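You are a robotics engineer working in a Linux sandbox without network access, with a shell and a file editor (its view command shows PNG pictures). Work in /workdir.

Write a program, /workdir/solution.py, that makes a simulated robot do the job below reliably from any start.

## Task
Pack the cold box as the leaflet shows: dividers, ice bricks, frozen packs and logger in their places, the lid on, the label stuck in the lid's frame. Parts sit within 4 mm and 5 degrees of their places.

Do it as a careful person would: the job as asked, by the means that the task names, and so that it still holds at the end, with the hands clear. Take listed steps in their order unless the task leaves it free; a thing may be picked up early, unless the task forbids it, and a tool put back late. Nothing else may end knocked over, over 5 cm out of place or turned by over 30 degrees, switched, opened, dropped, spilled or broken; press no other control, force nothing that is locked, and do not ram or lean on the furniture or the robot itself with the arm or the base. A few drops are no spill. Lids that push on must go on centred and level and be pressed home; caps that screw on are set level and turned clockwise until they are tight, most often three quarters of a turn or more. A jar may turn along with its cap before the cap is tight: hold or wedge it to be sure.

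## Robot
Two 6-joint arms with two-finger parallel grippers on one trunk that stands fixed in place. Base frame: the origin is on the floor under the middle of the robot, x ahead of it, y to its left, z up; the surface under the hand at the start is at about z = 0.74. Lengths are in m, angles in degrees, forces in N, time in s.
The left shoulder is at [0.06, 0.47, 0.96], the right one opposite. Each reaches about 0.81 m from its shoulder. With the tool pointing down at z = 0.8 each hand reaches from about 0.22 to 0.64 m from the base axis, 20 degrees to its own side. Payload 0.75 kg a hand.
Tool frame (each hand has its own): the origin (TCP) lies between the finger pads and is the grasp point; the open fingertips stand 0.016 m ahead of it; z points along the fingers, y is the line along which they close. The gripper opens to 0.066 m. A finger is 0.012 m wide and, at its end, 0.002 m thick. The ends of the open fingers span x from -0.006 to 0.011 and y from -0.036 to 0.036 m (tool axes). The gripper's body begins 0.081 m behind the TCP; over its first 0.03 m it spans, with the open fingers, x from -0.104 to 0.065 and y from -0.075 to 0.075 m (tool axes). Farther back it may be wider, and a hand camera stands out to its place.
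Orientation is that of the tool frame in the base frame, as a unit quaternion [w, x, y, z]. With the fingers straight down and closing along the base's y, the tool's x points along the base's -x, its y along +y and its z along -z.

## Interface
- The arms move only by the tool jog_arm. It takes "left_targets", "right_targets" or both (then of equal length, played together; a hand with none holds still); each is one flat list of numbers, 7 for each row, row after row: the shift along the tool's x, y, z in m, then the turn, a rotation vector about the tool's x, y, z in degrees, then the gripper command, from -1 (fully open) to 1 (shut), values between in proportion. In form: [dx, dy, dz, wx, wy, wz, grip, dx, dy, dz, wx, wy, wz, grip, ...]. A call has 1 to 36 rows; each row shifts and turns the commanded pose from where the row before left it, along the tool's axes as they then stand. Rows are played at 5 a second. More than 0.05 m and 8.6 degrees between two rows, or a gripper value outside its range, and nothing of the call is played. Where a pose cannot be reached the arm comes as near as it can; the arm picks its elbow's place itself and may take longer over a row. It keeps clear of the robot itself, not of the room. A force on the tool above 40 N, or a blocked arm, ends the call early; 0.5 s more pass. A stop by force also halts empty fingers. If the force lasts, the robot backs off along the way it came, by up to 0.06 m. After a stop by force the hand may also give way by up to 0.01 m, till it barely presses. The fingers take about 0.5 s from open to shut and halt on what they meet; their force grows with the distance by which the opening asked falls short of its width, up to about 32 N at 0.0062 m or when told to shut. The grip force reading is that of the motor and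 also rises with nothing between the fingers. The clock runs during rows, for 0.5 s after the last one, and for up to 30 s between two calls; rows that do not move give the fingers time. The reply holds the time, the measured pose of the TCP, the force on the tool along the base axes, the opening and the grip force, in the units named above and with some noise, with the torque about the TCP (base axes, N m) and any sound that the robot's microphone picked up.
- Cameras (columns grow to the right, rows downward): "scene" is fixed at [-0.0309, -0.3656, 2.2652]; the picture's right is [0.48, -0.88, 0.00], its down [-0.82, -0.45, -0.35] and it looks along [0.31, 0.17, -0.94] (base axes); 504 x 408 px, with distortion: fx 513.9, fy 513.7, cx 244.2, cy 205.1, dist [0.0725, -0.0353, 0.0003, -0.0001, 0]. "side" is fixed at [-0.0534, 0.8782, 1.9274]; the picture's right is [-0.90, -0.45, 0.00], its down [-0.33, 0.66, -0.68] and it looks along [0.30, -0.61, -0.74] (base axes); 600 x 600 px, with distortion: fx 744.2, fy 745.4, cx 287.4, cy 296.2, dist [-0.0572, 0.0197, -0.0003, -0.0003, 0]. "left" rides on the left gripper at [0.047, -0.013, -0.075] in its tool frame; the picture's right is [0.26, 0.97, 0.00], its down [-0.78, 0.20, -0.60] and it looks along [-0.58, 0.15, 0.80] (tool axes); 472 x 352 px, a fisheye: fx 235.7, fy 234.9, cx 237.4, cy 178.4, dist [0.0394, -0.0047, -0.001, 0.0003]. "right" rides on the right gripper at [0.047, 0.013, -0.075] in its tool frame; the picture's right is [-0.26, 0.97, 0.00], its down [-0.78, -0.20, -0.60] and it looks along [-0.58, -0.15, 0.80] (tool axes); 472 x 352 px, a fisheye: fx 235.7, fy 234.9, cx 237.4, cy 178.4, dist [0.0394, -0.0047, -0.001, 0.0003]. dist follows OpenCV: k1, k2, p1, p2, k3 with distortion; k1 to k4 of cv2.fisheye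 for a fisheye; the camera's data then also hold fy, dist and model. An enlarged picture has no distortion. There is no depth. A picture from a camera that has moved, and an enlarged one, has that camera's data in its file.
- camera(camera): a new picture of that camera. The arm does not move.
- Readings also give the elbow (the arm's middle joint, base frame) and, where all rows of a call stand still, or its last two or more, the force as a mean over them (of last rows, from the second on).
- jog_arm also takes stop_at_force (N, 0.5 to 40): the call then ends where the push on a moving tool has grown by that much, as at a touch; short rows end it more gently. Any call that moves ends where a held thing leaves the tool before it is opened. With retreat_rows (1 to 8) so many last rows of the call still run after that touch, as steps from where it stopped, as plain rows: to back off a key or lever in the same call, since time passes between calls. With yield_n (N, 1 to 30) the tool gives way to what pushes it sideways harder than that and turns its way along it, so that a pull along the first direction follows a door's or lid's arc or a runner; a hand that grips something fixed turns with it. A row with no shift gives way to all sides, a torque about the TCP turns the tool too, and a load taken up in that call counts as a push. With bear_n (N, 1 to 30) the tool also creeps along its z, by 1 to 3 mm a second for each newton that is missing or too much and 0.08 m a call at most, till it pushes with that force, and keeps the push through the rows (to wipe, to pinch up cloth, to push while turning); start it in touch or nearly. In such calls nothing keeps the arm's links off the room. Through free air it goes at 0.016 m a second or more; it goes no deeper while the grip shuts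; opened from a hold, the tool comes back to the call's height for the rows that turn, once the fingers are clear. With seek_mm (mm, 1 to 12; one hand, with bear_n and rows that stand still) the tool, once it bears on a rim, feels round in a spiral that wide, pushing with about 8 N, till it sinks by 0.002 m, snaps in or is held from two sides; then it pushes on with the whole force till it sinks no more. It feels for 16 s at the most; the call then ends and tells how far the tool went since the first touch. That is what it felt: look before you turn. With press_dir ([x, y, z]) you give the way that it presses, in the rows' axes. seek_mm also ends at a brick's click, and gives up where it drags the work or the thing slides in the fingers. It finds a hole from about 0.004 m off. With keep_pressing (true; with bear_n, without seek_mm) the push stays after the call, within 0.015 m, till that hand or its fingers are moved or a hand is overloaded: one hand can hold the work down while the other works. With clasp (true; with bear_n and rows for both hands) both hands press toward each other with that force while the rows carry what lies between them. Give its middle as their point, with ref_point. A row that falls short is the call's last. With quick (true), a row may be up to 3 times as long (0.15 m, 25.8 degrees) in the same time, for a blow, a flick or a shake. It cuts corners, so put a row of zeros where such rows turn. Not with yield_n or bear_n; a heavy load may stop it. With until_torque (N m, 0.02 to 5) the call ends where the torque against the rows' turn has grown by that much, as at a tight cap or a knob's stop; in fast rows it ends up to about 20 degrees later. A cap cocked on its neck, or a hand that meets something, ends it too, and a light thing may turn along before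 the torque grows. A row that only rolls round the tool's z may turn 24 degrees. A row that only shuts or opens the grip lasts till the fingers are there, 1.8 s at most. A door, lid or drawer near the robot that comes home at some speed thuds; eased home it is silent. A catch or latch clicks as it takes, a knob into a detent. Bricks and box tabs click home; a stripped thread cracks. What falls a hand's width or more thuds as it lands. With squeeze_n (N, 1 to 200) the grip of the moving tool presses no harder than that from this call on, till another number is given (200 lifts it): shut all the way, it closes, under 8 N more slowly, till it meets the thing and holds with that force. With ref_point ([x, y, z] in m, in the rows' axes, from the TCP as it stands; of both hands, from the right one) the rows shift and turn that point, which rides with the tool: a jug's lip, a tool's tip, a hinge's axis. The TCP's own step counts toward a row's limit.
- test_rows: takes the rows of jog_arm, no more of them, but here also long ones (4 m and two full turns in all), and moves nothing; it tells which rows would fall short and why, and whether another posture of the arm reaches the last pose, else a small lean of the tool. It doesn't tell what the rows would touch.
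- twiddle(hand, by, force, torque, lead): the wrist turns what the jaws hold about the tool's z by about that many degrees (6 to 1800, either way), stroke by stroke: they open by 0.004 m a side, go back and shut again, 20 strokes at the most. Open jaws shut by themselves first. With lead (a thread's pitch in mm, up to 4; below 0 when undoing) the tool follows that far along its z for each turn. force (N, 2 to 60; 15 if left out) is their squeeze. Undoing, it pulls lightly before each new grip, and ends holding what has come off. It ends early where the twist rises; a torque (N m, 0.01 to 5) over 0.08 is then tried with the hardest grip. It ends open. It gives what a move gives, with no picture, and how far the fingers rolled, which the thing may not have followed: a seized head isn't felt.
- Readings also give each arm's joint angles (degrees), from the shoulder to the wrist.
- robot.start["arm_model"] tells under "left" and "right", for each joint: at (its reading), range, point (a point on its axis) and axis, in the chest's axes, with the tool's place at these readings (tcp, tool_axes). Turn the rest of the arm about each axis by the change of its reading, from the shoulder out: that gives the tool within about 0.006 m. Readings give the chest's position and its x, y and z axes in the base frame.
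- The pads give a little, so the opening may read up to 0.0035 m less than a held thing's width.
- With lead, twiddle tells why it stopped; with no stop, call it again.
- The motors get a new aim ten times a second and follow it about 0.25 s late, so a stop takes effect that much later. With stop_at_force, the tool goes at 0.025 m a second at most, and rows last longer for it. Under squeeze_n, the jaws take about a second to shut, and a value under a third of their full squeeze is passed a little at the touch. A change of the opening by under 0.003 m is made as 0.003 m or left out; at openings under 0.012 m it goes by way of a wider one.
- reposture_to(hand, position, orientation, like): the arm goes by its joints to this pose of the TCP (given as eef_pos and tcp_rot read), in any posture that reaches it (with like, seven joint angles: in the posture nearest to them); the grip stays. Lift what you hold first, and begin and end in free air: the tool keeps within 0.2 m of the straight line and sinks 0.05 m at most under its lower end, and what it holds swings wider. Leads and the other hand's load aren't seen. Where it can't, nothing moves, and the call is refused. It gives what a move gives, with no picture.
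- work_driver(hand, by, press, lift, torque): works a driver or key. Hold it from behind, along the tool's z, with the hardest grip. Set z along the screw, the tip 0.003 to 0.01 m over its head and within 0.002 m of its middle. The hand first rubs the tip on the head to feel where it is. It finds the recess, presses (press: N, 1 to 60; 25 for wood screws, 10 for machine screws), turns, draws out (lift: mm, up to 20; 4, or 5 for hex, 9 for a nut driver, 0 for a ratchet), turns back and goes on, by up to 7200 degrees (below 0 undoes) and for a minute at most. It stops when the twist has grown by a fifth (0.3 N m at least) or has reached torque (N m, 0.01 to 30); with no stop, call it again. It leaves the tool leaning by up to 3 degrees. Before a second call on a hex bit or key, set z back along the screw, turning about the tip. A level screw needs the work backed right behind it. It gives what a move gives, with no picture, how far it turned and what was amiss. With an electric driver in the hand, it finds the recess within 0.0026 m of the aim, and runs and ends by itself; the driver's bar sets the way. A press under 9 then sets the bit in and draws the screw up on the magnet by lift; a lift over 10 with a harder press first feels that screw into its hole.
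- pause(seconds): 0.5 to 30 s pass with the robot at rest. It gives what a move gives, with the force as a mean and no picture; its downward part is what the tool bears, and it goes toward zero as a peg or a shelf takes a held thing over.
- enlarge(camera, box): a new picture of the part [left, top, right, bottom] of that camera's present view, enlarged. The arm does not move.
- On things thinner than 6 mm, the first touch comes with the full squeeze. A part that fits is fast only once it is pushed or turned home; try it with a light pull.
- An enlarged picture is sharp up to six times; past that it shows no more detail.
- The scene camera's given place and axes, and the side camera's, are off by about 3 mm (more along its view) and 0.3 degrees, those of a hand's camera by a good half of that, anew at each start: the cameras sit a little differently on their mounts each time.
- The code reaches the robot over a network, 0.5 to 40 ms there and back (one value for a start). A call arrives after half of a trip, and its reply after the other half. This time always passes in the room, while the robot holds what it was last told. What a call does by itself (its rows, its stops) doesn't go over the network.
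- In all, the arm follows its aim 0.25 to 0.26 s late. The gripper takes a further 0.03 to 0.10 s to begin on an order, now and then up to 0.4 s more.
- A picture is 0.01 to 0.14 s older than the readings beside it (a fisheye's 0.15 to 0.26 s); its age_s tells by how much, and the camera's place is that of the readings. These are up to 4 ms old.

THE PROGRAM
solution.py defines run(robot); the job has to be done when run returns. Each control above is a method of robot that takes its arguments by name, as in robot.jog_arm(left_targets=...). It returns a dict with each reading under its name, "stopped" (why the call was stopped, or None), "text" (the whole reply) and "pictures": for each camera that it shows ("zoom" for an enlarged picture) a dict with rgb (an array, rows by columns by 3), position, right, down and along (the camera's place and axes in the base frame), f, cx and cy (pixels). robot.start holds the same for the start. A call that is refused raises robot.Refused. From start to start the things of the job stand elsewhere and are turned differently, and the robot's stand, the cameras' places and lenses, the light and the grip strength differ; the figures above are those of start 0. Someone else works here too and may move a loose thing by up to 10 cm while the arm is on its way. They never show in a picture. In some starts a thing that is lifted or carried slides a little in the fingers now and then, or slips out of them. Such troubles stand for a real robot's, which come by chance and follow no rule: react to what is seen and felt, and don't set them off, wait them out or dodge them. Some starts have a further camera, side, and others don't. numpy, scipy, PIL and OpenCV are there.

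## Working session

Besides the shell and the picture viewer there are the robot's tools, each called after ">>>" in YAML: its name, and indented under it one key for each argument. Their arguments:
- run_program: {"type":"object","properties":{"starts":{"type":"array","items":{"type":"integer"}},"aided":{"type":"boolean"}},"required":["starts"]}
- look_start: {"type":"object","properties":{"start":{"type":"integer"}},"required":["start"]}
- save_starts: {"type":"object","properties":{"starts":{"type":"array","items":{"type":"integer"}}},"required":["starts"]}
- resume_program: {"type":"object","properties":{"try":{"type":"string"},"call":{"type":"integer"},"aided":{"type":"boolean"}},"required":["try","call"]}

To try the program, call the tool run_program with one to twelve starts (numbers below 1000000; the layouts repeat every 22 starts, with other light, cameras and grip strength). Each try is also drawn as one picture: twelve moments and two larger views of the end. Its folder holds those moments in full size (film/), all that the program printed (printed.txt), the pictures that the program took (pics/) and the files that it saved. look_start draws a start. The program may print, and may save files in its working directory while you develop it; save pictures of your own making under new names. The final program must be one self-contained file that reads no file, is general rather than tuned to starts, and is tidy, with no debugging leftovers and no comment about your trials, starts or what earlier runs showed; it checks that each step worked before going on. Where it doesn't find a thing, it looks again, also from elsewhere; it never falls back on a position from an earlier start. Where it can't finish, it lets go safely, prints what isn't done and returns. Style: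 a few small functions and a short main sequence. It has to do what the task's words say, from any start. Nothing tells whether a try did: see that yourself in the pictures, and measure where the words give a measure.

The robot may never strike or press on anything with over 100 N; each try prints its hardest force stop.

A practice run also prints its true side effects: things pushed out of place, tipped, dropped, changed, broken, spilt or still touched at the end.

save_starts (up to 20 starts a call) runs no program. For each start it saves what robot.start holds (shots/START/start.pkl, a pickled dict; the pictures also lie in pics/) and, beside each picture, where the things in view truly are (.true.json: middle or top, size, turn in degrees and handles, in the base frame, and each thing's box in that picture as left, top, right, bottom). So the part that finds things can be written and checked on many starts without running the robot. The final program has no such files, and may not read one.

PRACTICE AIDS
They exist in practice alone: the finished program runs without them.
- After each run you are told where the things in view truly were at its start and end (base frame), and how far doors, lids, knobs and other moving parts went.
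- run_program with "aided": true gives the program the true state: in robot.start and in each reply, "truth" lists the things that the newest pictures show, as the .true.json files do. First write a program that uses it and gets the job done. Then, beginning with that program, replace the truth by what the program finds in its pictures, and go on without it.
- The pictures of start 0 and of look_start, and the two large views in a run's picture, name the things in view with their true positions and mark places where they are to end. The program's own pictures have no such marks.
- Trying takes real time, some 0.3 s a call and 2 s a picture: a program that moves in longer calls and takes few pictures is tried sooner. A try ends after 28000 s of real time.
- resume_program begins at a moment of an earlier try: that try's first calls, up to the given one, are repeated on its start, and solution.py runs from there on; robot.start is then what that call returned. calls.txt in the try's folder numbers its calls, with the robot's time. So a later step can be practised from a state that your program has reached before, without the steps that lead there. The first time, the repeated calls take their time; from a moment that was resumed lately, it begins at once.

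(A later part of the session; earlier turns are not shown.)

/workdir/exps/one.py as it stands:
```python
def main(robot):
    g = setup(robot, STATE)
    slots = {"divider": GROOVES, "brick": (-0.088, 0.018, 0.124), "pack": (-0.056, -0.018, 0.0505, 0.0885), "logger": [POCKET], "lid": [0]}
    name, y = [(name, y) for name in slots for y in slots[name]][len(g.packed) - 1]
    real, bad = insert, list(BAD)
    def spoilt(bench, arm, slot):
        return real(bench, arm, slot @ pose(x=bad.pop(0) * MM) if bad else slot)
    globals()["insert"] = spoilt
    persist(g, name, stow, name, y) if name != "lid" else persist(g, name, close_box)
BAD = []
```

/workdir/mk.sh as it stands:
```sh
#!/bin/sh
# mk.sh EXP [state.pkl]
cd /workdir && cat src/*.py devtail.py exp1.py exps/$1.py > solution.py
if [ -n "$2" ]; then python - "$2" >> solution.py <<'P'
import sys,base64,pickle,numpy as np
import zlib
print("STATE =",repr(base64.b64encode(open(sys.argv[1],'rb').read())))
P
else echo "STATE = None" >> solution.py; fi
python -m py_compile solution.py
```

```bash
cd /workdir && cat src/f_job.py
```

```text
# ---------------------------------------------------------------- packing

# For each part: its height, its thickness where it is gripped, its weight, how far below its top the
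# fingertips take it, how far off its middle they may do so, its sideways play in its place, how far to
# the side its lowest edge lies, the levels below the rim where that may catch and where it comes to rest,
# the least share of its edges that a hand's camera finds, and how much too high it may look when it is down.
Part = namedtuple("Part", "height thickness weight bite shift play seam lips floor share proud")
PARTS = {
    "divider": Part(0.110, 0.004, 0.2, 0.018, 0.058, 0.0003, 0, [0], FLOOR - RIM, 0.4, 0.004),
    "brick": Part(0.122, 0.022, 3.7, 0.021, 0.050, 0.0035, 0, [0, -0.032], FLOOR - RIM, 0.6, 0.008),
    "pack": Part(0.128, 0.026, 2.0, 0.026, 0.012, 0.003, 0.007, [0, -0.032], FLOOR - RIM, 0.06, 0.012),
    "logger": Part(0.085, 0.018, 0.5, 0.015, 0.012, 0.002, 0, [-0.060], -0.1025, 0.6, 0.005),
    "lid": Part(0.030, 0.022, 0.5, -0.005, 0.028, 0.0003, 0, [0], -0.010, 0.65, 0.003),
}
ASKEW = 7 * DEG


def watch(bench, arm):
    """Sets the idle hand beside the box, from where it sees a held part face on."""
    post = bench.box.pose @ tool(0, 0.27 * arm.sign, 0.17, 50 * DEG, -90 * arm.sign * DEG)
    arm.bend_wrist(1)
    if norm(gap(arm.pose, post)) > 0.1:
        arm.asked = OPEN
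        arm.move(raised(arm.pose, 1.04), post)
        bench.look([arm])


def calibrate(bench, arm):
    """Learns from the box how the arm and its camera truly stand."""
    arm.move(bench.box.pose @ tool(-0.06, 0.06 * arm.sign, 0.07, 10 * DEG))
    arm.find_mount()
    bench.look([arm])
    watch(bench, arm)


def lowered(bench, slot, part, level, lean=0.0):
    """The pose of a part that has its foot at that level in the slot and leans sideways."""
    pivot = max(level, (level + part.lips[-1]) / 2)
    return bench.box.pose @ slot @ pose(z=pivot, rx=lean) @ pose(z=level - pivot + part.height)


def lowest_level(bench, arm, thing, slot, grip):
    """How deep the hand can take the thing before it would touch the box or what is in it."""
    part = PARTS[thing.name]
    hull, level = apply(grip, arm.hull(part.thickness + 0.005)), part.floor
    while level < 0 and min(bench.room(apply(lowered(bench, slot, part, level), hull), thing).values()) < 0.002:
        level += 0.003
    return level


def way_in(thing, grip):
    """The hand's poses on its way to a grip: where it looks, where its fingers come round the thing, and the grip."""
    way = grip[:3, 2] if KINDS[thing.name].count > 1 else np.array([0, 0, -0.85])
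    return [thing.pose @ pose(z=up) @ pose(*-back * way) @ grip for back, up in ((0.05, 0.02), (0.035, 0), (0, 0))]


def picking_cost(bench, arm, thing, grip):
    """How badly a grip suits the arm and the room where the thing stands; one that has failed costs more."""
    way, hull = way_in(thing, grip), arm.hull(PARTS[thing.name].thickness + 0.022)
    room = bench.room(np.concatenate([apply(hand, hull) for hand in way]), thing)
    gaps = [distance - 0.005 * other.clear for other, distance in room.items()]
    LAST["room"] = min(gaps, default=1)  # DEV
    return (np.interp(gaps, (-0.03, 0, 0.003, 0.012), (0.8, 0.2, 0.03, 0)).sum()
            + max(arm.strain(pose(z=lift) @ way[-1]) for lift in (0, 0.07))
            + 0.05 * sum(norm(apply(way[-1] - hand, WRIST)) < 0.025 for hand in bench.tried))


def choose_grip(bench, name, slot):
    """The arm, the waiting part and the grip on it that best suit the reach and the room at both ends of the way, and their cost."""
    part, things, options = PARTS[name], [thing for thing in bench.waiting[name] if thing in bench.known], []
    arms = [arm for arm in bench.arms if arm.sign != -KINDS[name].side]
    for arm, pitch, shift in product(arms, np.arange(-15, 66, 5) * DEG, np.arange(-7, 4) * part.shift / 7):
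        grip = tips(shift, HANDLE * arm.sign * (name == "lid"), -part.bite, pitch)
        last = lowest_level(bench, arm, things[0], slot, grip)
        leans = {level: -arm.sign * part.play / (0.02 + max(part.lips[-1] - level, 0)) for level in np.linspace(0, last, 4)}
        cost = last + abs(shift) * (0.3 + 0.2 * part.weight) + 0.02 * abs(pitch - 25 * DEG)
        cost += max(arm.strain(lowered(bench, slot, part, *pair) @ grip) for pair in leans.items())
        for thing in things:
            if not options or cost < min(options)[0]:
                options.append((cost + picking_cost(bench, arm, thing, grip), len(options), arm, thing, grip))
                LAST[len(options) - 1] = np.array([pitch / DEG, shift, last, cost - last, options[-1][0] - cost, LAST["room"]])  # DEV
    log("  plan", round(min(options)[0], 3), min(options)[2].side, bench.ranks[min(options)[3]], LAST[min(options)[1]])  # DEV
    cost, _, arm, thing, grip = min(options)
    return arm, thing, grip, cost


def pick(bench, arm, thing, grip):
    """Takes the thing up, provided that it is where it is thought to be."""
    part, arm.asked = PARTS[thing.name], OPEN
    spread = slack(2, 2, 1, 0.7, 0.3, 5 if thing.name == "logger" else 1)
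    before = way_in(thing, grip)[0]
    bench.tried.append(thing.pose @ grip)
    arm.move(raised(arm.pose, 1.0), raised(before, 1.0), before)
    if bench.look([arm], thing, spread)[0] < part.share:
        raise Mishap("the " + thing.name + " is not where it was")
    _, near, hand = way_in(thing, grip)
    arm.asked = part.thickness + 0.022
    arm.move(near, speed=0.06)
    arm.move(hand, speed=0.05, free=False)
    if arm.pose[2, 3] > hand[2, 3] + 0.009:
        raise Mishap("the fingers do not get round the " + thing.name)
    arm.grip(0)
    if abs(arm.opening - part.thickness) > 0.002 + 0.2 * part.thickness:
        raise Mishap("the fingers missed the " + thing.name)
    arm.take(thing, inv(grip) @ pose(*six(grip @ inv(arm.pose) @ thing.pose) * [1, 0, 1, 0, 1, 0]), part.weight, part.thickness)
    log("  in hand", six(grip @ arm.hold) / U)  # DEV
    arm.move(pose(z=0.07) @ arm.pose, speed=0.08, free=False)


def lower(bench, arm, slot, level, **options):
    """Takes the held part's foot to that level, leaning it if the arm's reach needs that; gives how far it stays short."""
    part = PARTS[arm.held.name]
    for lean in np.arange(0, 12, 0.25) * DEG:
        goal = lowered(bench, slot, part, level, -arm.sign * lean) @ inv(arm.hold)
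        if arm.spare(arm.reading_for(goal)) > 0.002:
            break
    arm.move(raised(arm.pose, goal[2, 3]), goal, **options)
    arm.place(); log("   lower", round(level, 3), "lean", round(lean / DEG, 1), "foot", np.round(six(inv(bench.box.pose @ slot) @ arm.held.pose @ pose(z=-part.height)) / U, 1))  # DEV
    return arm.pose[2, 3] - goal[2, 3]


def seek_load(bench, arm, least):
    """Seeks the held part in all the ways in which it may have slid or turned."""
    view, was, finds = bench.other(arm).picture(), arm.hold, [(30, 0, arm.hold)]
    spread, blockers = slack(4, 0.5, 10, 1.5, 5, 0.7), bench.known + arm.fingers
    for turn in np.outer(np.arange(-40, 41, 8), slack(0, 0, 0, 0, 1, 0)):
        share, hits = fit(view, [arm.held], lambda step: arm.slide(was, step + turn), spread, blockers)[2][0]
        log("   seek", round(turn[4] / DEG), round(share, 2), hits, np.round(six(inv(was) @ arm.hold) / U, 1))  # DEV
        finds.append((hits * (share > least), len(finds), arm.hold))
    arm.hold = max(finds)[2]


def look_at_load(bench, arm, scale=1.0):
    """Finds with both hands' cameras how the held part sits in the fingers; gives how far it has turned in them."""
    thing, was, tilt, arms = arm.held, arm.hold, arm.tilt, [bench.other(arm), arm]
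    spread = slack(5 * scale, 0.7, 5 * scale, 2 if thing is bench.lid else 0.5, 5 * scale, 0.7)
    least = 0.48 if thing.clear else 0.7
    if bench.look(arms, thing, spread)[0] < least:
        log("EVENT wider look")  # DEV
        arm.hold = was
        seek_load(bench, arm, 0.87 * least)
        bench.look(arms, thing, spread / 2)
    return abs(arm.tilt - tilt)


def straighten(bench, arm):
    """Sets the lower corner of a part that has turned in the fingers on the box's side wall and rolls the part upright."""
    log("EVENT straighten", round(arm.tilt / DEG, 1))  # DEV
    part, tilt = PARTS[arm.held.name], arm.tilt
    x = np.sign(tilt) * arm.held.edges[:, 0].max()
    rim, corner = bench.box.pose @ pose(x, 0.149 * arm.sign - part.seam, -0.005), arm.hold @ pose(x, z=-part.height)
    rolled = [rim @ pose(ry=angle) @ inv(corner) for angle in np.linspace(tilt, 0, 4)]
    way = [pose(*apply(hand - rolled[0], TIPS)) @ rolled[0] for hand in rolled]
    over = pose(z=0.03) @ way[0]
    arm.move(raised(arm.pose, over[2, 3]), over, speed=0.06)
    arm.move(*way, speed=0.015, free=False)
    arm.slide(arm.hold, (0, 0, 0, 0, -tilt, 0))


def hover(bench, arm, slot):
    """Holds the part over its slot and sees to it that it sits straight in the fingers."""
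    for _ in range(3):
        if abs(arm.tilt) > ASKEW:
            straighten(bench, arm)
        lower(bench, arm, slot, 0.03)
        lower(bench, arm, slot, 0.02, speed=0.04)
        look_at_load(bench, arm)
        if abs(arm.tilt) < ASKEW:
            break


def insert(bench, arm, slot):
    """Works the held part into its slot as deep as the hand can follow; tells whether it went in."""
    part = PARTS[arm.held.name]
    hover(bench, arm, slot)
    level, last = 0.02, lowest_level(bench, arm, arm.held, slot, inv(arm.hold))
    for lip in part.lips:
        lower(bench, arm, slot @ pose(y=-part.seam * (lip < 0)), lip + 0.004, speed=0.04, free=level > 0)
        level = max(lip - 0.018, part.floor)
        if lower(bench, arm, slot, level, speed=0.004, wobble=0.0035, free=False) > 0.006:
            return False
        if level < last + 0.004:
            return True
        if look_at_load(bench, arm, 0.5) > 4 * DEG:
            return False
    levels = np.linspace(level, last, 2 + int((level - last) / 0.03))[1:]
    return all(lower(bench, arm, slot, level, speed=0.015, wobble=0.002, free=False) < 0.012 for level in levels)


def put_in(bench, arm, slot):
    """Inserts the held part, aiming a little differently each time that it catches, and lets it go."""
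    name = arm.held.name
    across = arm.sign * (MM + PARTS[name].play / 3)
    aims = [slot @ pose(x * MM, y * across) for x, y in ((-0.5, 0.3), (-2.5, 2), (0, -1.5), (-3, 0), (1.5, 2), (0, -3))]
    try:
        if not any(insert(bench, arm, aim) or log("RETRY") for aim in aims):
            raise Mishap("the " + name + " does not go in")
    except Mishap:
        slipped_in = not arm.held and norm(gap(arm.pose @ arm.hold, bench.box.pose @ slot)[:2]) < 0.02
        if not slipped_in:
            raise
    arm.let_go()


def dab(bench, x, y, height):
    """Presses the nearer hand's fingertips on a point of the box or in it; gives how far they stay above it."""
    arm = bench.left if y >= 0 else bench.right
    pitch = np.interp(abs(y), (0, 0.125), (25 * DEG, 0))
    over, onto = (bench.box.pose @ tips(x, y, height + z, pitch, -90 * arm.sign * DEG) for z in (0.018, -0.012))
    arm.asked = 0
    arm.move(raised(arm.pose, over[2, 3]), raised(over, arm.pose[2, 3] - 0.05), over, speed=0.08)
    arm.move(onto, speed=0.02, free=False)
    return arm.pose[2, 3] - onto[2, 3] - 0.012


def is_seated(bench, thing, slot):
    """Tells whether the thing is seen to be down in its slot."""
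    part = PARTS[thing.name]
    home = thing.pose = lowered(bench, slot, part, part.floor)
    shares = bench.look(sorted(bench.arms, key=lambda arm: -arm.pose[2, 3]), thing, slack(2, 1.5, 8, 1, 1, 1))
    log("  SEAT", thing.name, np.round(shares, 2), np.round(six(inv(home) @ thing.pose) / U, 1))  # DEV
    return max(shares) > max(part.share, 0.3) and thing.pose[2, 3] < home[2, 3] + part.proud


def press_home(bench, thing, slot):
    """Presses on the thing's top; tells whether it is then felt or seen to be down."""
    log("PRESS", thing.name)  # DEV
    part = PARTS[thing.name]
    for arm in bench.arms:
        watch(bench, arm)
    proud = dab(bench, 0, slot[1, 3], part.floor + part.height)
    log("  proud", proud)  # DEV
    for arm in bench.arms:
        watch(bench, arm)
    return is_seated(bench, thing, slot) or abs(proud) < 0.006


def stow(bench, name, y):
    """Puts one part of that kind into the slot that lies y from the box's middle."""
    step(name, round(y, 3))  # DEV
    part, slot = PARTS[name], pose(y=y)
    bench.find(name)
    arm, thing, grip, _ = choose_grip(bench, name, slot)
    watch(bench, bench.other(arm))
    pick(bench, arm, thing, grip)
    put_in(bench, arm, slot)
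    log("  in hand", six(grip @ arm.hold) / U)  # DEV
    if not (thing is not bench.lid and is_seated(bench, thing, slot) or press_home(bench, thing, slot)):
        raise Mishap("the " + name + " is not down in its place")
    bench.waiting[name].remove(thing)
    bench.packed[thing], thing.weight = slot @ pose(z=part.floor + part.height), float(part.play < MM)


def drag_lid(bench):
    """Draws the lid's farther end, with the fingertips on its top, toward a place where a hand can take the lid well."""
    log("EVENT drag")  # DEV
    lid, (x, y) = bench.lid, bench.lid.pose[:2, 3]
    goal = pose(bench.box.pose[0, 3] + 0.232, y if y > 0.02 else min(y, -0.03), lid.pose[2, 3])
    spots = {arm: (np.clip(0.665 - x, -0.085, 0), 0.125 * arm.sign, -0.008) for arm in bench.arms}
    arm = max(bench.arms, key=lambda arm: norm(apply(lid.pose - goal, spots[arm])) - 0.003 * arm.sign)
    start, end = (tips(*apply(T, spots[arm]), 35 * DEG, -35 * DEG * arm.sign) for T in (lid.pose, goal))
    end[0, 3], arm.asked = max(end[0, 3], goal[0, 3] - 0.03), 0
    arm.move(raised(arm.pose, 1.0), raised(start, 1.0), pose(z=0.05) @ start)
    if bench.look([arm], lid, slack(2, 2, 1, 0.7, 0.3, 1))[0] > PARTS["lid"].share:
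        arm.move(start, end, speed=0.025, free=False)
    arm.move(pose(z=0.04) @ arm.pose, speed=0.06)
    bench.forget([lid])


def close_box(bench):
    """Puts the lid on; one that lies badly for the hands is first drawn nearer."""
    step("lid fetch")  # DEV
    for _ in range(6):
        bench.find("lid")
        if choose_grip(bench, "lid", pose())[-1] < 0.05:
            break
        drag_lid(bench)
    stow(bench, "lid", 0)
```

```bash
cd /workdir && cat src/a_geom.py src/b_vision.py src/c_things.py
```

```text
from collections import namedtuple
from functools import partial
from itertools import product

import cv2
import numpy as np
from scipy.linalg import block_diag
from scipy.spatial import ConvexHull
from scipy.spatial.transform import Rotation

MM, DEG = 0.001, np.pi / 180


# ---------------------------------------------------------------- poses

def pose(x=0.0, y=0.0, z=0.0, rx=0.0, ry=0.0, rz=0.0):
    """The 4 x 4 pose of a shift and a rotation vector."""
    out = np.eye(4)
    out[:3, :3] = cv2.Rodrigues(np.array([rx, ry, rz], float))[0]
    out[:3, 3] = x, y, z
    return out


def six(T):
    """The shift and the rotation vector of a pose."""
    return np.r_[T[:3, 3], Rotation.from_matrix(T[:3, :3]).as_rotvec()]


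def apply(T, points):
    return np.asarray(points, float) @ T[:3, :3].T + T[:3, 3]


def nudged(T, step):
    """T shifted along, and turned in its place about, the base's axes."""
    out = pose(0, 0, 0, *step[3:]) @ T
    out[:3, 3] = T[:3, 3] + step[:3]
    return out


def gap(T, goal):
    """The step that nudges T to the goal."""
    return np.r_[goal[:3, 3] - T[:3, 3], six(goal @ inv(T))[3:]]


def raised(T, height):
    return pose(z=max(height - T[2, 3], 0)) @ T


def heading(T):
    return np.arctan2(-T[0, 1], T[1, 1])


inv, norm = np.linalg.inv, np.linalg.norm


# ---------------------------------------------------------------- pictures and edge fitting

class View:
    """A picture with its lens and the pose of its camera."""

    def __init__(self, picture):
        self.data = picture
        self.pose = np.eye(4)
        self.pose[:3] = np.column_stack([picture[k] for k in ("right", "down", "along", "position")])
        self.pose = pose(*six(self.pose))
        self.size = np.array(picture["rgb"].shape[1::-1])
        self.log = np.log(cv2.GaussianBlur(picture["rgb"].astype(np.float32), (0, 0), 0.6) + 10)
        if picture.get("model") == "fisheye":
            rows, columns = np.indices(self.log.shape[:2])
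            self.log[np.hypot(columns - picture["cx"], rows - picture["cy"]) > 1.09 * picture["f"]] = np.nan

    def pixels(self, points):
        """Where points that are given in the camera's frame show in the picture."""
        c, (x, y, z) = self.data, np.moveaxis(points, -1, 0)
        if c.get("model") == "fisheye":
            radius = np.hypot(x, y) + 1e-12
            angle = np.arctan2(radius, z)
            scale = angle * np.polyval([*c["dist"][::-1], 1], np.minimum(angle, 1.5) ** 2) / radius
        else:
            scale = 1 / np.maximum(z, 1e-6)
            if c.get("model") == "radial":
                scale = scale * np.polyval([c["dist"][1], c["dist"][0], 1], (x * x + y * y) * scale ** 2)
        return np.stack([c["f"] * x * scale + c["cx"], c.get("fy", c["f"]) * y * scale + c["cy"]], -1)

    def project(self, points):
        return self.pixels(apply(inv(self.pose), points))


def sample(image, pixels):
    """The image at a grid of pixel positions; not a number outside it."""
    grid = np.clip(pixels, -9, 9999).astype(np.float32)
    return cv2.remap(image, grid[..., 0], grid[..., 1], cv2.INTER_LINEAR, borderValue=(np.nan,) * 3)


def edge_hits(view, pixels, normals, contrast, reach):
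    """The four clearest edges across each model point: their offsets in pixels and strengths from 0 to 1."""
    offsets = np.arange(-reach - 2, reach + 3)
    line = pixels[:, None] + offsets[:, None] * normals[:, None]
    along = normals[:, None, ::-1] * [1.5, -1.5]
    profile = np.mean([sample(view.log, line + k * along) for k in (-1, 0, 1)], 0)
    slope = profile[:, 2:] - profile[:, :-2]
    signed = np.einsum("nmc,nc->nm", slope, contrast[:, :3])
    rise = np.nan_to_num(np.maximum(signed, 0) + contrast[:, 3:] * norm(slope, axis=2))
    before, at, after = rise[:, :-2], rise[:, 1:-1], rise[:, 2:]
    strength = np.where((at > before) & (at >= after), at ** 2 / (at ** 2 + 0.06 ** 2), 0)
    offset = offsets[2:-2] + np.clip((after - before) / np.maximum(4 * at - 2 * before - 2 * after, 1e-6), -0.5, 0.5)
    best = np.argsort(-strength, 1)[:, :4]
    return np.take_along_axis(offset, best, 1), np.take_along_axis(strength, best, 1)


def settle(slopes, offset, strength, weight, here, tries, fine):
    """The change of the unknowns (in units of their spread) that best lays the model points on edges."""
    count = len(here)
    starts = np.random.default_rng(0).normal(size=(tries, count)) * 1.3 - here
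    starts[0] = 0

    def pull(steps, width):
        miss = offset - (steps @ slopes.T)[..., None]
        return miss, strength * np.exp(-0.5 * (miss / width) ** 2)

    def merit(steps, width):
        return pull(steps, width)[1].max(2) @ weight - 0.5 * ((here + steps) ** 2).sum(1)

    width = max(fine, 0.4 * np.median(norm(slopes, axis=1))) if tries > 1 else 1.5 * fine
    steps = starts[np.argsort(-merit(starts, width))[:40]]
    for width in np.geomspace(width, fine, 14):
        miss, near = pull(steps, width)
        trust = weight / (near.sum(2) + 0.3) / fine ** 2
        normal = (slopes.T * (trust * near.sum(2))[:, None]) @ slopes + np.eye(count)
        push = (trust * (near * miss).sum(2)) @ slopes - here - steps
        steps = steps + np.linalg.solve(normal, push[..., None])[..., 0]
    best = np.argmax(merit(steps, fine))
    return steps[best], inv(normal[best])


def fit(view, things, place, spread, blockers=(), tries=1500, fine=0.8):
    """Lays the edges of things on a picture.

    place(unknowns) sets the poses of the camera and the things; spread is how far each unknown may be
    off. Gives the unknowns, their covariance and, for each thing, the share of its edge points in view
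    that were found and their number.
    """
    spread = np.diag(spread) if np.ndim(spread) == 1 else spread
    here = np.zeros(len(spread))

    def shown(unknowns, aside=0):
        place(spread @ unknowns)
        points = [e[:, :3] + bool(aside) * 0.2 * MM * e[:, aside:aside + 3] for e in edges]
        return view.project(np.concatenate([apply(t.pose, p) for t, p in zip(things, points)]))

    for starts in (tries, 1, 1):
        place(spread @ here)
        edges = [t.outline(view, [*things, *blockers]) for t in things]
        owner = np.repeat(np.arange(len(things)), [len(e) for e in edges])
        if len(owner) < 8:
            return spread @ here, spread @ spread.T, [(0.0, 0)] * len(things)
        pixels = shown(here)
        tangent, inward = shown(here, 3) - pixels, shown(here, 6) - pixels
        normals = tangent[:, ::-1] * [1, -1] / (norm(tangent, axis=1)[:, None] + 1e-12)
        normals *= np.where((normals * inward).sum(1) < 0, -1, 1)[:, None]
        moves = np.array([shown(here + 0.01 * unit) - pixels for unit in np.eye(len(here))])
        slopes = (moves * normals).sum(2).T / 0.01
        reach = int(np.clip(3 * np.percentile(norm(slopes, axis=1), 80), 5, 60)) if starts > 1 else int(5 * fine)
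        offset, strength = edge_hits(view, pixels, normals, np.concatenate(edges)[:, 9:13], reach)
        weight = 0.5 * np.minimum(1, 4 * norm(tangent, axis=1)) * np.array([t.weight for t in things])[owner]
        step, covariance = settle(slopes, offset, strength, weight, here, starts, fine)
        here = here + step
    place(spread @ here)
    found = ((abs(offset - (slopes @ step)[:, None]) < 1.8 * fine) & (strength > 0.3)).any(1)
    view.marks = getattr(view, "marks", []) + [(shown(here), found)]  # DEV
    hits = np.bincount(owner, found, len(things))
    return spread @ here, spread @ covariance @ spread.T, [(h / max(len(e), 1), h) for h, e in zip(hits, edges)]


def search(view, things, arrange, middle, turns, others, span=0.25, cell=3 * MM):
    """The pose near the middle at which the things, set by arrange(pose), best match what the others leave of the picture."""
    reach, margin = round(span / cell), round(0.24 / cell)
    ticks = np.arange(-2 * (reach + margin), 2 * (reach + margin) + 1) * cell / 2
    plane = np.stack([*np.meshgrid(ticks, ticks), np.zeros((len(ticks),) * 2)], -1) + middle
    flat = cv2.GaussianBlur(sample(view.log, view.project(plane)), (0, 0), 1.0)
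    slope = np.nan_to_num([cv2.Sobel(flat, -1, 1 - k, k) / 2 for k in (0, 1)])
    eye, maps, best = view.pose[:3, 3], {}, (-1, None)

    def cells(points):
        return (eye + (points - eye) * ((middle[2] - eye[2]) / (points[:, 2:] - eye[2])) - middle)[:, :2] / cell

    def strength(sector, *contrast):
        across = slope[0] * np.float32(np.cos(sector * np.pi / 12)) + slope[1] * np.float32(np.sin(sector * np.pi / 12))
        square = (across ** 2).sum(2)
        rise = np.maximum(across @ np.float32(contrast[:3]), 0) + np.float32(contrast[3]) * np.sqrt(square)
        rise *= (square / ((slope ** 2).sum((0, 3)) + 1e-9)) ** 3
        return cv2.GaussianBlur(cv2.dilate(rise ** 2 / (rise ** 2 + 0.1 ** 2), None), (0, 0), 1.0)[::2, ::2].copy()

    for other in others:
        covered = cv2.convexHull(np.int32(2 * (cells(apply(other.pose, other.edges[:, :3])) + reach + margin)))
        slope *= cv2.fillConvexPoly(np.ones_like(flat), covered, 0)
    for turn in turns:
        arrange(pose(*middle, rz=turn))
        score, count = np.zeros((2 * reach + 1,) * 2, np.float32), 0
        for thing in things:
            edges = thing.outline(view, things)
            at, ahead, inside = (cells(apply(thing.pose, edges[:, :3] + k * MM)) for k in (0, edges[:, 3:6], edges[:, 6:9]))
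            normals = (ahead - at)[:, ::-1] * [1, -1]
            normals *= np.where((normals * (inside - at)).sum(1) < 0, -1, 1)[:, None]
            for (i, j), normal, edge in zip(np.clip(at.round().astype(int) + margin, 0, 2 * margin), normals, edges):
                key = (round(np.arctan2(normal[1], normal[0]) * 12 / np.pi) % 24, *edge[9:13])
                if key not in maps:
                    maps[key] = strength(*key)
                score += maps[key][j:j + 2 * reach + 1, i:i + 2 * reach + 1]
            count += len(edges)
        _, top, _, (i, j) = cv2.minMaxLoc(score / max(count, 1))
        if top > best[0]:
            best = top, pose(*(middle + np.array([i - reach, j - reach, 0]) * cell), rz=turn)
    return best[1]


# ---------------------------------------------------------------- the things and their edges

TABLE, RIM, FLOOR = 0.740, 0.905, 0.763
GROOVES = np.array([109, 71, 33, 3, -35, -73]) * MM
POCKET, HANDLE = -0.1187, 0.085

# How the inner side of an edge differs from the outer: in log red, green and blue, and in any way.
BRIGHT, DARK, ANY = (0.33, 0.33, 0.33, 0), (-0.33, -0.33, -0.33, 0), (0, 0, 0, 0.5)
WARM, BLUE, MEAT = (1, 0, -1, 0), (-0.7, 0, 0.7, 0), (0.6, -0.8, -0.2, 0)


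def line(a, b, inward, contrast, faces=(0,) * 6, radius=0.0, pitch=4 * MM):
    """Points along an edge: place, tangent, inward direction, contrast, normals of the faces beside it, radius."""
    a, b = np.array(a, float), np.array(b, float)
    count = max(1, round(norm(b - a) / pitch))
    rest = np.r_[(b - a) / norm(b - a), inward, contrast, faces, radius]
    return [np.r_[a + (b - a) * (i + 0.5) / count, rest] for i in range(count)]


def rectangle(half_x, half_y, z, contrast, x=0.0, y=0.0):
    out = []
    for s in (-1, 1):
        out += line((x + s * half_x, y - half_y, z), (x + s * half_x, y + half_y, z), (-s, 0, 0), contrast)
        out += line((x - half_x, y + s * half_y, z), (x + half_x, y + s * half_y, z), (0, -s, 0), contrast)
    return out


def trace(points, contrast):
    """The edges of an outline, given in mm, that runs anticlockwise in the (x, z) plane."""
    points = np.array(points) * MM
    return [e for a, b in zip(points, points[1:]) for e in line(a, b, np.cross(b - a, (0, 1, 0)) / norm(b - a), contrast)]


def prism(profile, half, contrast, radius=0.0, y=0.0):
    """The edges and the corners of an anticlockwise (x, z) profile drawn out along y, grown by the radius."""
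    edges, across = [], np.array([0, 1.0, 0])
    ring = np.array([(x, y, z) for x, z in profile])
    normals = np.cross(across, np.roll(ring, -1, 0) - ring)
    normals /= norm(normals, axis=1)[:, None]
    for a, b, normal, before in zip(ring, np.roll(ring, -1, 0), normals, np.roll(normals, 1, 0)):
        edges += line(a - half * across, a + half * across, -normal - before, contrast, (*normal, *before), radius)
        for side in (across, -across):
            edges += line(a + half * side, b + half * side, -normal - side, contrast, (*normal, *side), radius)
    grown = radius * np.r_[np.eye(3), -np.eye(3)]
    return edges, [a + s * half * across + g for a in ring for s in (-1, 1) for g in grown]


def block(half_x, half_y, top, bottom, contrast, radius, y=0.0):
    x, high, low = half_x - radius, top - radius, bottom + radius
    return prism([(-x, low), (x, low), (x, high), (-x, high)], half_y - radius, contrast, radius, y)


def corners(a, b):
    return list(product(*zip(a, b)))


class Thing:
    """Something with a pose, edges to find it by and convex solids that hide what lies behind it.

    Its frame lies in the middle of its top, with z up.
    """

    def __init__(self, name, edges, solids, clear=False):
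        self.name, self.pose, self.clear, self.weight = name, np.eye(4), clear, 0.6 if clear else 1.0
        self.edges = np.array(edges).reshape(-1, 20)
        self.solids = [np.unique(ConvexHull(s).equations.round(6), axis=0) + [0, 0, 0, 0.2 * MM] for s in solids]

    def distance(self, points):
        """Roughly how near the points come to the thing."""
        local = apply(inv(self.pose), points)
        return min([(local @ planes[:, :3].T + planes[:, 3]).max(1).min() for planes in self.solids], default=1)

    def hides(self, eye, points):
        start = apply(inv(self.pose), eye)
        rays = apply(inv(self.pose), points) - start
        out = np.zeros(len(points), bool)
        for planes in self.solids:
            speed = rays @ planes[:, :3].T + 1e-12
            cuts = -(planes[:, :3] @ start + planes[:, 3]) / speed
            enters, leaves = np.where(speed < 0, cuts, 0).max(1), np.where(speed > 0, cuts, 1).min(1)
            out |= enters < leaves
        return out

    def outline(self, view, blockers):
        """The edge points that the view shows; an edge between two faces counts where it is a silhouette."""
        eye = view.pose[:3, 3]
        rays = apply(inv(self.pose), eye) - self.edges[:, :3]
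        lift = self.edges[:, 19]
        keep = ((rays * self.edges[:, 13:16]).sum(1) - lift) * ((rays * self.edges[:, 16:19]).sum(1) - lift) <= 0
        if self.clear and norm(rays[0]) < 0.6:
            keep &= self.edges[:, 12] == 0
        edges, rays = self.edges[keep], rays[keep]
        tangent, radius = edges[:, 3:6], edges[:, 19:]
        rays -= tangent * (rays * tangent).sum(1)[:, None]
        far = norm(rays, axis=1)[:, None] + 1e-9
        aside = np.cross(rays, tangent) / far
        aside *= -np.sign((aside * edges[:, 6:9]).sum(1))[:, None]
        edges[:, :3] += radius * (aside * np.sqrt(np.maximum(1 - (radius / far) ** 2, 0)) + rays * radius / far ** 2)
        points = apply(self.pose, edges[:, :3])
        if not len(points):
            return edges
        seen = np.isfinite(sample(view.log, view.project(points)[:, None])[:, 0, 0])
        for thing in blockers:
            if thing is not self or not self.clear:
                seen[seen] = ~thing.hides(eye, points[seen])
        return edges[seen]


def make_box():
    floor, shelf = FLOOR - RIM, -0.063
    edges = rectangle(0.100, 0.159, 0, ANY) + rectangle(0.0805, 0.1395, 0, DARK) + rectangle(0.078, 0.137, -0.004, DARK)
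    edges += rectangle(0.0243, 0.0103, shelf, DARK, y=POCKET)
    solids = [corners((-0.1, -0.159, TABLE - RIM), (0.1, 0.159, floor)), corners((-0.1, -0.137, floor), (0.1, -0.101, shelf))]
    wall = [(0, floor), (0, -0.004), (0.0025, 0), (0.022, 0), (0.022, floor)]
    for s in (-1, 1):
        solids.append([(s * (0.078 + out), y, z) for out, z in wall for y in (-0.159, 0.159)])
        solids.append([(x, s * (0.137 + out), z) for out, z in wall for x in (-0.1, 0.1)])
        for y in GROOVES:
            edges += line((s * 0.0835, y - 0.004, 0), (s * 0.0835, y + 0.004, 0), (-s, 0, 0), DARK)
            for t in (-1, 1):
                edges += line((s * 0.0805, y + t * 0.0047, 0), (s * 0.0835, y + t * 0.0047, 0), (0, -t, 0), DARK)
                edges += line((s * 0.078, y + t * 0.0023, -0.01), (s * 0.078, y + t * 0.0023, floor + 0.01), (0, -t, 0), DARK, pitch=0.01)
    return Thing("box", edges, solids)


def make_divider():
    x, cut, low = 0.0825, 0.005, -0.110
    profile = [(cut - x, low), (x - cut, low), (x, low + cut), (x, -cut), (x - cut, 0), (cut - x, 0), (-x, -cut), (-x, low + cut)]
    edges, solid = prism(profile, 0.002, WARM)
    return Thing("divider", edges + rectangle(x - cut, 0.002, 0, BRIGHT), [solid])


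def make_brick():
    edges, solid = block(0.075, 0.011, 0, -0.122, BLUE, 0.006)
    return Thing("brick", edges, [solid])


def make_pack():
    """A clear bag, known by its seams, the sausage in it and the sticker that some bags bear."""
    seams = [(75, 12, -126), (75, 12, 2), (56, 6, -1), (36, 14, -9), (-60, 13, -7), (-75, 3, -3), (-75, 4, -126)]
    sausage = [(-56, 0, -36), (-62, -1, -47), (-53, -2, -58), (-59, -2, -75), (-55, 0, -89), (-62, -2, -100),
               (-49, -1, -110), (-17, 1, -114), (19, 0, -109), (36, 1, -97), (36, 2, -51), (28, 1, -40),
               (36, 0, -26), (28, 4, -16), (-14, 5, -8), (-49, 5, -14), (-63, 3, -25), (-56, 0, -36)]
    sticker = [(-28, -8, -103), (-1, -14, -62), (0, -12, -42), (36, -10, -40), (36, 0, -5), (-10, -3, -3),
               (-72, 2, -6), (-73, 1, -110)]
    edges = trace(seams, ANY) + trace(sausage, MEAT) + trace(sticker, BRIGHT)
    solid = [*np.array(seams) * MM, *corners((-0.058, -0.014, -0.015), (0.036, 0.014, -0.115))]
    return Thing("pack", edges, [solid], clear=True)


def make_logger():
    edges, solid = block(0.023, 0.009, 0, -0.085, WARM, 0.003)
    return Thing("logger", edges, [solid])


def make_lid():
    edges, plate = block(0.100, 0.159, 0, -0.020, ANY, 0.003)
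    edges += rectangle(0.061, 0.042, 0, DARK) + rectangle(0.0595, 0.0405, 0, BRIGHT)
    handles = [block(0.05, 0.011, 0.020, -0.004, ANY, 0.003, y) for y in (-HANDLE, HANDLE)]
    return Thing("lid", edges + handles[0][0] + handles[1][0], [plate, handles[0][1], handles[1][1]])


def make_label():
    x, y, band = 0.057, 0.038, 0.0378
    edges = line((-x, -y, 0), (-x, y, 0), (1, 0, 0), BRIGHT) + rectangle((x - band) / 2, y, 0, BLUE, x=(x + band) / 2)
    for s in (-1, 1):
        edges += line((-x, s * y, 0), (band, s * y, 0), (0, -s, 0), BRIGHT)
    return Thing("label", edges, [])


def make_finger(side):
    """A finger in the tool's frame as it stands when shut."""
    front, back, outer, low_back, low_outer = np.array([(8.5, 0, 16), (-1.2, 0, 16), (8.5, 2.1, 16), (-9.8, 2.3, -8), (13.1, 11.9, -6.5)]) * [MM, side * MM, MM]
    edges = line(front, back, (0, 0, -1), DARK, pitch=1.5 * MM) + line(back, low_back, (1, 0, 0), DARK, pitch=2 * MM)
    edges += line(outer, low_outer, (0, -side, 0), DARK, pitch=2 * MM)
    root = corners((-0.025, side * 0.005, -0.036), (0.026, side * 0.029, -0.07))
    return Thing("finger", edges, [[front, back, outer, *root]])
```

```bash
cd /workdir && cat src/e_scene.py src/g_label.py src/h_main.py exp1.py; cat sm.sh lg.sh lq.sh
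```

```text
# ---------------------------------------------------------------- the bench

# For each kind: its model, their number, their spacing, the height of their tops and the side of the table.
Kind = namedtuple("Kind", "make count spacing top side")
KINDS = {
    "box": Kind(make_box, 1, 0, RIM, 0),
    "lid": Kind(make_lid, 1, 0, TABLE + 0.030, 0),
    "divider": Kind(make_divider, 6, 0.040, TABLE + 0.114, -1),
    "brick": Kind(make_brick, 3, 0.058, TABLE + 0.126, 1),
    "pack": Kind(make_pack, 4, 0.064, TABLE + 0.132, 1),
    "logger": Kind(make_logger, 1, 0, TABLE + 0.085, -1),
    "label": Kind(make_label, 1, 0, TABLE + 0.075, -1),
}


def slack(*values):
    """How far a thing may be from where it is thought to be, from mm along its axes and degrees round them."""
    return np.repeat([MM, DEG], 3) * values


class Bench:
    """The two arms and what they know of the things."""

    def __init__(self, robot):
        self.robot = robot
        self.left, self.right = self.arms = Arm(robot, "left"), Arm(robot, "right")
        self.waiting = {name: [kind.make() for _ in range(kind.count)] for name, kind in KINDS.items()}
        self.ranks = {thing: rank for row in self.waiting.values() for rank, thing in enumerate(row)}
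        self.box, self.lid, self.label = (self.waiting[name][0] for name in ("box", "lid", "label"))
        self.known, self.packed, self.tried = [], {self.box: np.eye(4)}, []

    def other(self, arm):
        return self.left if arm is self.right else self.right

    def forget(self, things):
        self.known = [thing for thing in self.known if thing not in things]

    def room(self, points, without):
        """How near the points come to each of the things round them."""
        near = [t for t in self.known if t is not without and norm(t.pose[:2, 3] - points[0, :2]) < 0.35]
        return {thing: thing.distance(points) for thing in near}

    def look(self, arms, loose=None, spread=np.zeros(6)):
        """Finds the hands, the box and one loose thing in the hands' pictures; gives the share of that
        thing's edges found in each picture."""
        holder = next((arm for arm in arms if loose and arm.held is loose), None)
        was, stood = holder.hold if holder else loose and loose.pose, self.box.pose
        unsure = np.r_[slack(0.6, 0.6, 0, 0, 0, 0.15), spread]
        doubt = block_diag(*[arm.prior() for arm in arms], np.diag(unsure ** 2 + 1e-12))
        mean, shares = np.zeros(len(doubt)), []

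        def place(step):
            *hands, drift, shift = (mean + step).reshape(-1, 6)
            for thing, inside in self.packed.items():
                thing.pose = stood @ pose(*drift) @ inside
            if holder:
                holder.hold = was @ pose(*shift)
            elif loose:
                loose.pose = was @ pose(*shift)
            for arm, local in zip(arms, hands):
                arm.local = local
                arm.place()
            view.pose = viewer.place()

        for viewer in arms:
            view, fingers = viewer.picture(), [finger for arm in arms for finger in arm.fingers]
            step, doubt, scores = fit(view, self.known, place, np.linalg.cholesky(doubt), fingers)
            mean = mean + step
            shares.append(scores[self.known.index(loose or self.box)][0])
            log("  see", viewer.side[0], np.round(shares[-1], 2), loose and np.round(mean[-6:] / U, 1), "box", np.round(six(self.box.pose) / U, 1)[[0, 1, 5]], " ".join(f"{t.name[:2]}{s:.2f}/{h:.0f}" for t, (s, h) in zip(self.known, scores) if h > 8)); note(view, viewer, self.known)  # DEV
        for i, arm in enumerate(arms):
            arm.learn(doubt[6 * i:6 * i + 6, 6 * i:6 * i + 6])
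        if loose: tru(loose, self.box)  # DEV
        return shares

    def close_up(self, middle, half, camera="scene"):
        """A fixed camera's enlarged picture of what lies round that point."""
        wide = View(self.robot.start["pictures"][camera])
        at = np.clip(wide.project(middle), 0, wide.size)
        reach = half / norm(middle - wide.pose[:3, 3]) * wide.data["f"] * wide.size / wide.size[1]
        box = np.r_[np.maximum(at - reach, 0), np.minimum(at + reach, wide.size)]
        return View(seen(self.robot.enlarge(camera=camera, box=[int(v) for v in box]))["pictures"]["zoom"])

    def from_above(self, middle, half):
        """The nearer hand's picture of what lies round that point."""
        arm = self.left if middle[1] > 0 else self.right
        x, y = (middle - arm.shoulder)[:2]
        arm.asked = OPEN
        arm.move(raised(arm.pose, 1.02), tool(*middle[:2], 1.03 + 0.4 * half, 45 * DEG, np.arctan2(y, x)) @ pose(z=0.03))
        return arm.picture()

    def survey(self, row, show):
        """Seeks a row of like things in the pictures that show(point, reach) takes; tells whether they were found."""
        kind, ranks = KINDS[row[0].name], np.array([self.ranks[thing] for thing in row])
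        offsets = kind.spacing * (ranks - (ranks[0] + ranks[-1]) / 2)

        def arrange(T):
            for thing, offset in zip(row, offsets):
                thing.pose = T @ pose(y=offset)

        middle = np.array([0.52, 0.38 * kind.side, kind.top])
        turns = np.arange(-60, 61, 3) if kind.side else np.arange(-30, 31, 1.5)
        rough = search(show(middle, 0.33), row, arrange, middle, turns * DEG, self.known)
        size = np.hypot(*abs(row[0].edges[:, :2]).max(0) + (0, offsets[-1]))
        view = show(rough[:3, 3] - (0, 0, 0.03), max(size + 0.015, 0.09))
        spread = [3 * MM, 3 * MM, np.clip(4 * MM / size, 2 * DEG, 8 * DEG)]
        scores = fit(view, row, lambda u: arrange(rough @ pose(u[0], u[1], rz=u[2])), spread, self.known, 300, 1.0)[2]
        log("survey", row[0].name, np.round(six(row[0].pose) / U, 1), np.array(scores)[:, 0], np.array(scores)[:, 1]); note(view, None, row, row[0].name)  # DEV
        least = 0.35 if row[0].clear else 0.55
        found = all(share > least and hits > max(40, least / 2 * len(thing.outline(view, row)))
                    for thing, (share, hits) in zip(row, scores))
        self.known += row if found else []
        return found

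    def find(self, name):
        """Makes sure that the place of a waiting thing of that kind is known."""
        row = self.waiting[name]
        if any(thing in self.known for thing in row):
            return
        for arm in self.arms:
            arm.park()
        fixed = [partial(self.close_up, camera=camera) for camera in ("scene", "side") if camera in self.robot.start["pictures"]]
        for show in *fixed, self.from_above:
            if self.survey(row, show) or len(row) > 1 and self.survey(row[:1], show):
                return
            log("EVENT not seen", name)  # DEV
        raise Mishap("no " + name + " is to be seen")


# ---------------------------------------------------------------- the label

FAR_END, LID_TOP = 0.057, 0.020

# The fingertips' way down to the lid. The label's far edge trails on the lid, and its glue takes only at the end.
DESCENT = [(-0.023, 0.067, 13), (-0.0373, 0.044, 18), (-0.0395, 0.037, 19), (-0.0412, 0.030, 20), (-0.0418, 0.020, 22)]


def pinch(x, z, slope, swing):
    """The tool's pose in the label's frame, with one finger above the label and one below it."""
    return pose(x, 0, z, ry=slope * DEG) @ tips(0, 0, 0, 90 * DEG, swing, -90 * DEG)


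def peel(bench, arm, swing):
    """Takes the label off its dispenser by the end that stands out."""
    label, arm.asked = bench.label, 0.02
    above = raised(label.pose @ pinch(-0.04, 0, 0, swing), 1.04)
    arm.bend_wrist(-1)
    arm.move(above)
    for x, z in (-0.08, 0.04), (-0.068, 0.008):
        arm.move(label.pose @ pinch(x, z, 30, swing), speed=0.1)
        if bench.look([arm], label, slack(2, 2, 1, 0.7, 0.3, 1.5))[0] < 0.6:
            raise Mishap("the label is not where it was")
    grip = pinch(-0.042, 0.002, 28, swing)
    arm.move(label.pose @ pinch(-0.062, 0.004, 28, swing), label.pose @ grip, speed=0.03)
    arm.grip(0)
    arm.take(label, inv(grip))
    bench.forget([label])
    way = [label.pose @ pinch(-0.04, z, slope, swing) for z, slope in ((0.012, 26), (0.03, 20), (0.06, 10))]
    arm.move(*way, speed=0.03, free=False)
    arm.move(above)


def sight_label(bench):
    """The label's pose in the lid's frame, as told by the blue band at its far end; None if that is not seen."""
    lid = bench.lid
    view = bench.close_up(lid.pose[:3, 3], 0.11)
    camera = inv(lid.pose) @ view.pose

    def place(u):
        view.pose = lid.pose @ pose(u[0], u[1], rz=u[2]) @ camera

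    s0 = fit(view, [lid], place, [3 * MM, 3 * MM, 0.5 * DEG], fine=1.0)
    ticks = np.arange(-0.09, 0.09, 0.5 * MM)
    plane = np.stack([*np.meshgrid(ticks, ticks), np.full((len(ticks),) * 2, MM)], -1)
    blue = np.nan_to_num(sample(view.log, view.project(apply(lid.pose, plane))) @ (0, -1, 1))
    mask = cv2.morphologyEx(np.uint8(blue > np.median(blue) + 0.22), cv2.MORPH_OPEN, None)
    note(view, None, [lid], "sight")  # DEV
    for outline in cv2.findContours(mask, cv2.RETR_EXTERNAL, cv2.CHAIN_APPROX_SIMPLE)[0]:
        middle, size, turn = cv2.minAreaRect(np.float32(ticks[outline]))
        if np.allclose(sorted(size), (0.019, 0.076), atol=0.008):
            log("  sight", np.round(six(pose(*middle, rz=((turn + 45) % 90 - 45) * DEG) @ pose(x=min(size) / 2 - FAR_END)) / U, 1)[[0, 1, 5]], np.round(np.array(size) / MM, 1), round(s0[2][0][0], 2), [(t["centre"], t["yaw"], t["tilt"], t["foot_top_z"][0]) for n in ("lid", "label") for t in truth(LAST, n)])  # DEV
            return pose(*middle, rz=((turn + 45) % 90 - 45) * DEG) @ pose(x=min(size) / 2 - FAR_END)
    return None


def is_near(miss, limit):
    return max(norm(miss[:2, 3]), FAR_END * abs(heading(miss))) < limit


def lay(bench, arm, swing):
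    """Steers the held label's far end into the lid's frame and lays it down."""
    lid, aim, gain = bench.lid, np.eye(4), 0.7
    arm.move(lid.pose @ pinch(-0.04, 0.115, 0, swing), lid.pose @ pinch(*DESCENT[0], swing))
    bench.look([bench.other(arm), arm])
    for limit in np.linspace(2 * MM, 2.8 * MM, 6):
        for stage, near in zip(DESCENT[1:], (1, 1, limit, limit + 0.6 * MM)):
            arm.move(lid.pose @ aim @ pinch(*stage, swing), speed=0.02)
            miss = sight_label(bench)
            if miss is None:
                raise Mishap("the label is not in the fingers")
            lifted = lid.pose @ aim @ pinch(*DESCENT[0], swing)
            aim, gain = inv(pose(*gain * six(miss))) @ aim, 0.35 if is_near(miss, 8 * MM) else 0.7
            if not is_near(miss, near):
                break
        else:
            return
        log("RETRY label")  # DEV
        dab(bench, 0.075, 0.06, LID_TOP)
        arm.move(lifted, pose(0.02, 0, 0.04) @ lifted, lid.pose @ aim @ pinch(*DESCENT[0], swing), speed=0.03)
        watch(bench, bench.other(arm))
    raise Mishap("the label does not come to lie in the frame")


def stick_label(bench):
    """The right hand brings the label and the left rubs it down, from its far end on."""
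    step("label")  # DEV
    holder, lid = bench.right, bench.lid
    for arm in bench.arms:
        watch(bench, arm)
    if sight_label(bench) is None:
        bench.find("label")
        watch(bench, bench.left)
        swing = np.clip(10 * DEG - heading(bench.label.pose), -15 * DEG, 25 * DEG)
        peel(bench, holder, swing)
        lay(bench, holder, swing)
        for x in 0.047, 0.028:
            dab(bench, x, 0, LID_TOP)
        holder.grip(0.004)
        holder.held = None
        holder.move(lid.pose @ pinch(-0.078, 0.02, 22, swing), speed=0.015, free=False)
        holder.move(lid.pose @ pose(y=-0.1) @ pinch(-0.13, 0.1, 10, swing))
    for x in 0.009, -0.009, -0.028, -0.047:
        dab(bench, x, 0, LID_TOP)
    watch(bench, bench.left)
    miss = sight_label(bench)
    if miss is None or not is_near(miss, 4 * MM):
        raise Mishap("the label does not lie in the lid's frame")


# ---------------------------------------------------------------- the job

def prepare(bench):
    """Finds the things and sets up both arms."""
    for arm in bench.arms:
        arm.park()
    bench.forget(bench.ranks)
    for row in bench.waiting.values():
        bench.survey(row, bench.close_up)
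    bench.find("box")
    for arm in bench.arms:
        calibrate(bench, arm)


def stand_back(bench):
    """Puts what a hand still holds back where it stood and takes both hands away."""
    for arm in bench.arms:
        if arm.held:
            if abs(arm.tilt) > ASKEW:
                straighten(bench, arm)
            hand = arm.source @ inv(arm.hold)
            arm.move(raised(arm.pose, 1.06), raised(hand, 1.06), pose(z=0.06) @ hand)
            arm.move(hand, speed=0.015, wobble=0.002, free=False)
        arm.let_go()
    for arm in bench.arms:
        arm.park()


def works(bench, action, *details):
    """Runs a step; tells whether it went well."""
    try:
        action(bench, *details)
    except (Mishap, bench.robot.Refused, np.linalg.LinAlgError) as mishap:
        print("Trouble:", mishap)
        log("EVENT", mishap); shots(bench, (0.5, 0, 0.8), 0.45, "mishap")  # DEV
        return False
    return True


def persist(bench, name, action, *details):
    """Tries a step up to five times, looking for its thing anew each time; tells whether it got done."""
    bench.tried = []
    for _ in range(5):
        if works(bench, action, *details):
            save(bench, name + str(len(bench.waiting[name])))  # DEV
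            return True
        if not any(works(bench, stand_back) for _ in range(3)):
            break
        bench.forget(bench.waiting[name])
    return False


def job(bench):
    slots = {"divider": GROOVES, "brick": (-0.088, 0.018, 0.124), "pack": (-0.056, -0.018, 0.0505, 0.0885),
             "logger": [POCKET]}
    steps = [("box", prepare), *((name, stow, name, y) for name in slots for y in slots[name]),
             ("lid", close_box), ("label", stick_label)]
    if bench.known: steps = steps[len(bench.packed):]  # DEV
    while steps and persist(bench, *steps[0]):
        steps.pop(0)
    print("Not done: " + ", ".join(name for name, *_ in steps) if steps else "The box is packed.")
def zoom(robot, middle, half, cam="scene", tag=""):
    wide = View(robot.start["pictures"][cam])
    at = wide.project(np.array(middle)); w = half / norm(middle - wide.pose[:3, 3]) * wide.data["f"] * wide.size / wide.size[1]
    box = np.r_[np.maximum(at - w, 0), np.minimum(at + w, wide.size)]
    d = robot.enlarge(camera=cam, box=[int(v) for v in box]); keep(d["pictures"]["zoom"], tag=tag, cam=cam, truth=d.get("truth"))
    return View(d["pictures"]["zoom"])
def hpic(a, tag, box=None):
    d = a.robot.enlarge(camera=a.side, box=box) if box else a.robot.camera(camera=a.side)
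    p = d["pictures"]["zoom" if box else a.side]; keep(p, tag=tag, cam=a.side, felt=a.felt, op=a.opening, q=a.reply[a.side + "_joint angles"], truth=d.get("truth")); return View(p)
def run(robot):
    try: main(robot)
    finally: pickle.dump(LOG, open("log.pkl", "wb")); pickle.dump(JL, open("jl.pkl", "wb"))
JL = []
def setup(robot, state=None):
    if state:
        state = pickle.loads(__import__("zlib").decompress(__import__("base64").b64decode(state)))
        robot.start = state["start"]
    g = Bench(robot); g.things = list(g.ranks)
    if state:
        for t, p in zip(g.things, state["poses"]): t.pose = p
        g.waiting = {n: [g.things[i] for i in l] for n, l in state["waiting"].items()}; g.known = [g.things[i] for i in state["known"]]
        for i, T, w in state.get("packed", []): g.packed[g.things[i]] = T; g.things[i].weight = w
        for a, d in zip(g.arms, state["arms"]):
            a.__dict__.update(d); a.read(a.reply); a.held = None if d["held"] is None else g.things[d["held"]]
        return g
    for a in g.arms: a.park()
    for row in g.waiting.values(): g.survey(row, g.close_up)
    g.find("box")
    for a in g.arms: calibrate(g, a)
    return g
def save(g, name):
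    st = dict(g.robot.start); st["pictures"] = {k: dict(p, rgb=np.zeros_like(p["rgb"])) for k, p in st["pictures"].items()}; T = list(g.ranks)
    arms = [dict({k: v for k, v in a.__dict__.items() if k not in ("robot", "fingers")}, held=T.index(a.held) if a.held else None) for a in g.arms]
    d = dict(start=st, poses=[t.pose for t in T], arms=arms, known=[T.index(t) for t in g.known], packed=[(T.index(t), P, t.weight) for t, P in g.packed.items()], waiting={n: [T.index(t) for t in l] for n, l in g.waiting.items()})
    open(name + ".pkl", "wb").write(__import__("zlib").compress(pickle.dumps(d))); log("SAVE", name, max(g.left.reply["t"], g.right.reply["t"]))
def shots(g, at, half, tag):
    for cam in ("scene", "side"):
        if cam in g.robot.start["pictures"]: zoom(g.robot, np.array(at), half, cam, tag); log("  pic", len(LOG) - 1)
    for t in LOG[-1]["truth"] or []:
        if "lid" in t["name"] or "label" in t["name"]: log("  T", {k: v for k, v in t.items() if k != "box"})
#!/bin/bash
# sm.sh run starts : one line per start with the unusual events
r=$1; shift
for s in "$@"; do f=$(printf "runs/%03d_start%s/log.txt" $r $s); echo -n "$s: "
awk '/^##/{st=$2" "substr($3,1,6)} /RETRY|STOP|EVENT|PRESS [^l]|PRESS lo/{printf "[%s: %s] ", st, substr($0,1,90)} END{print "last " st}' $f; done
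#!/bin/bash
# lg.sh run start from to : compact log
f=$(printf "runs/%03d_start%s/log.txt" $1 $2)
sed -n "/$3/,/$4/p" $f | sed -E "s/np.float64\(([0-9.]{3,4})[0-9.]*\)/\1/g" | sed -E 's/\[ +/[/g; s/ +/ /g; s/ \]/]/g; s/ sd \[[^]]*\]//; s/ off \[[^]]*\]//; s/-0\.([] ])/0\1/g; s/([0-9])\.([] ])/\1\2/g' | cut -c1-${5:-130} | sed -z 's/\n pic/ #/g'
#!/bin/bash
./lg.sh $1 $2 "$3" "$4" 125 | grep -v "^ loc\|shipping\|^ mv\|^ grip" | sed -E 's/ box \[.*(# [0-9]+)$/ \1/'
```

```bash
cd /workdir && sed -i 's/^BAD = .*/BAD = [9, -9]/' exps/one.py && ./mk.sh one runs/029_start42/pack3.pkl && echo ok
```

```text
ok
```

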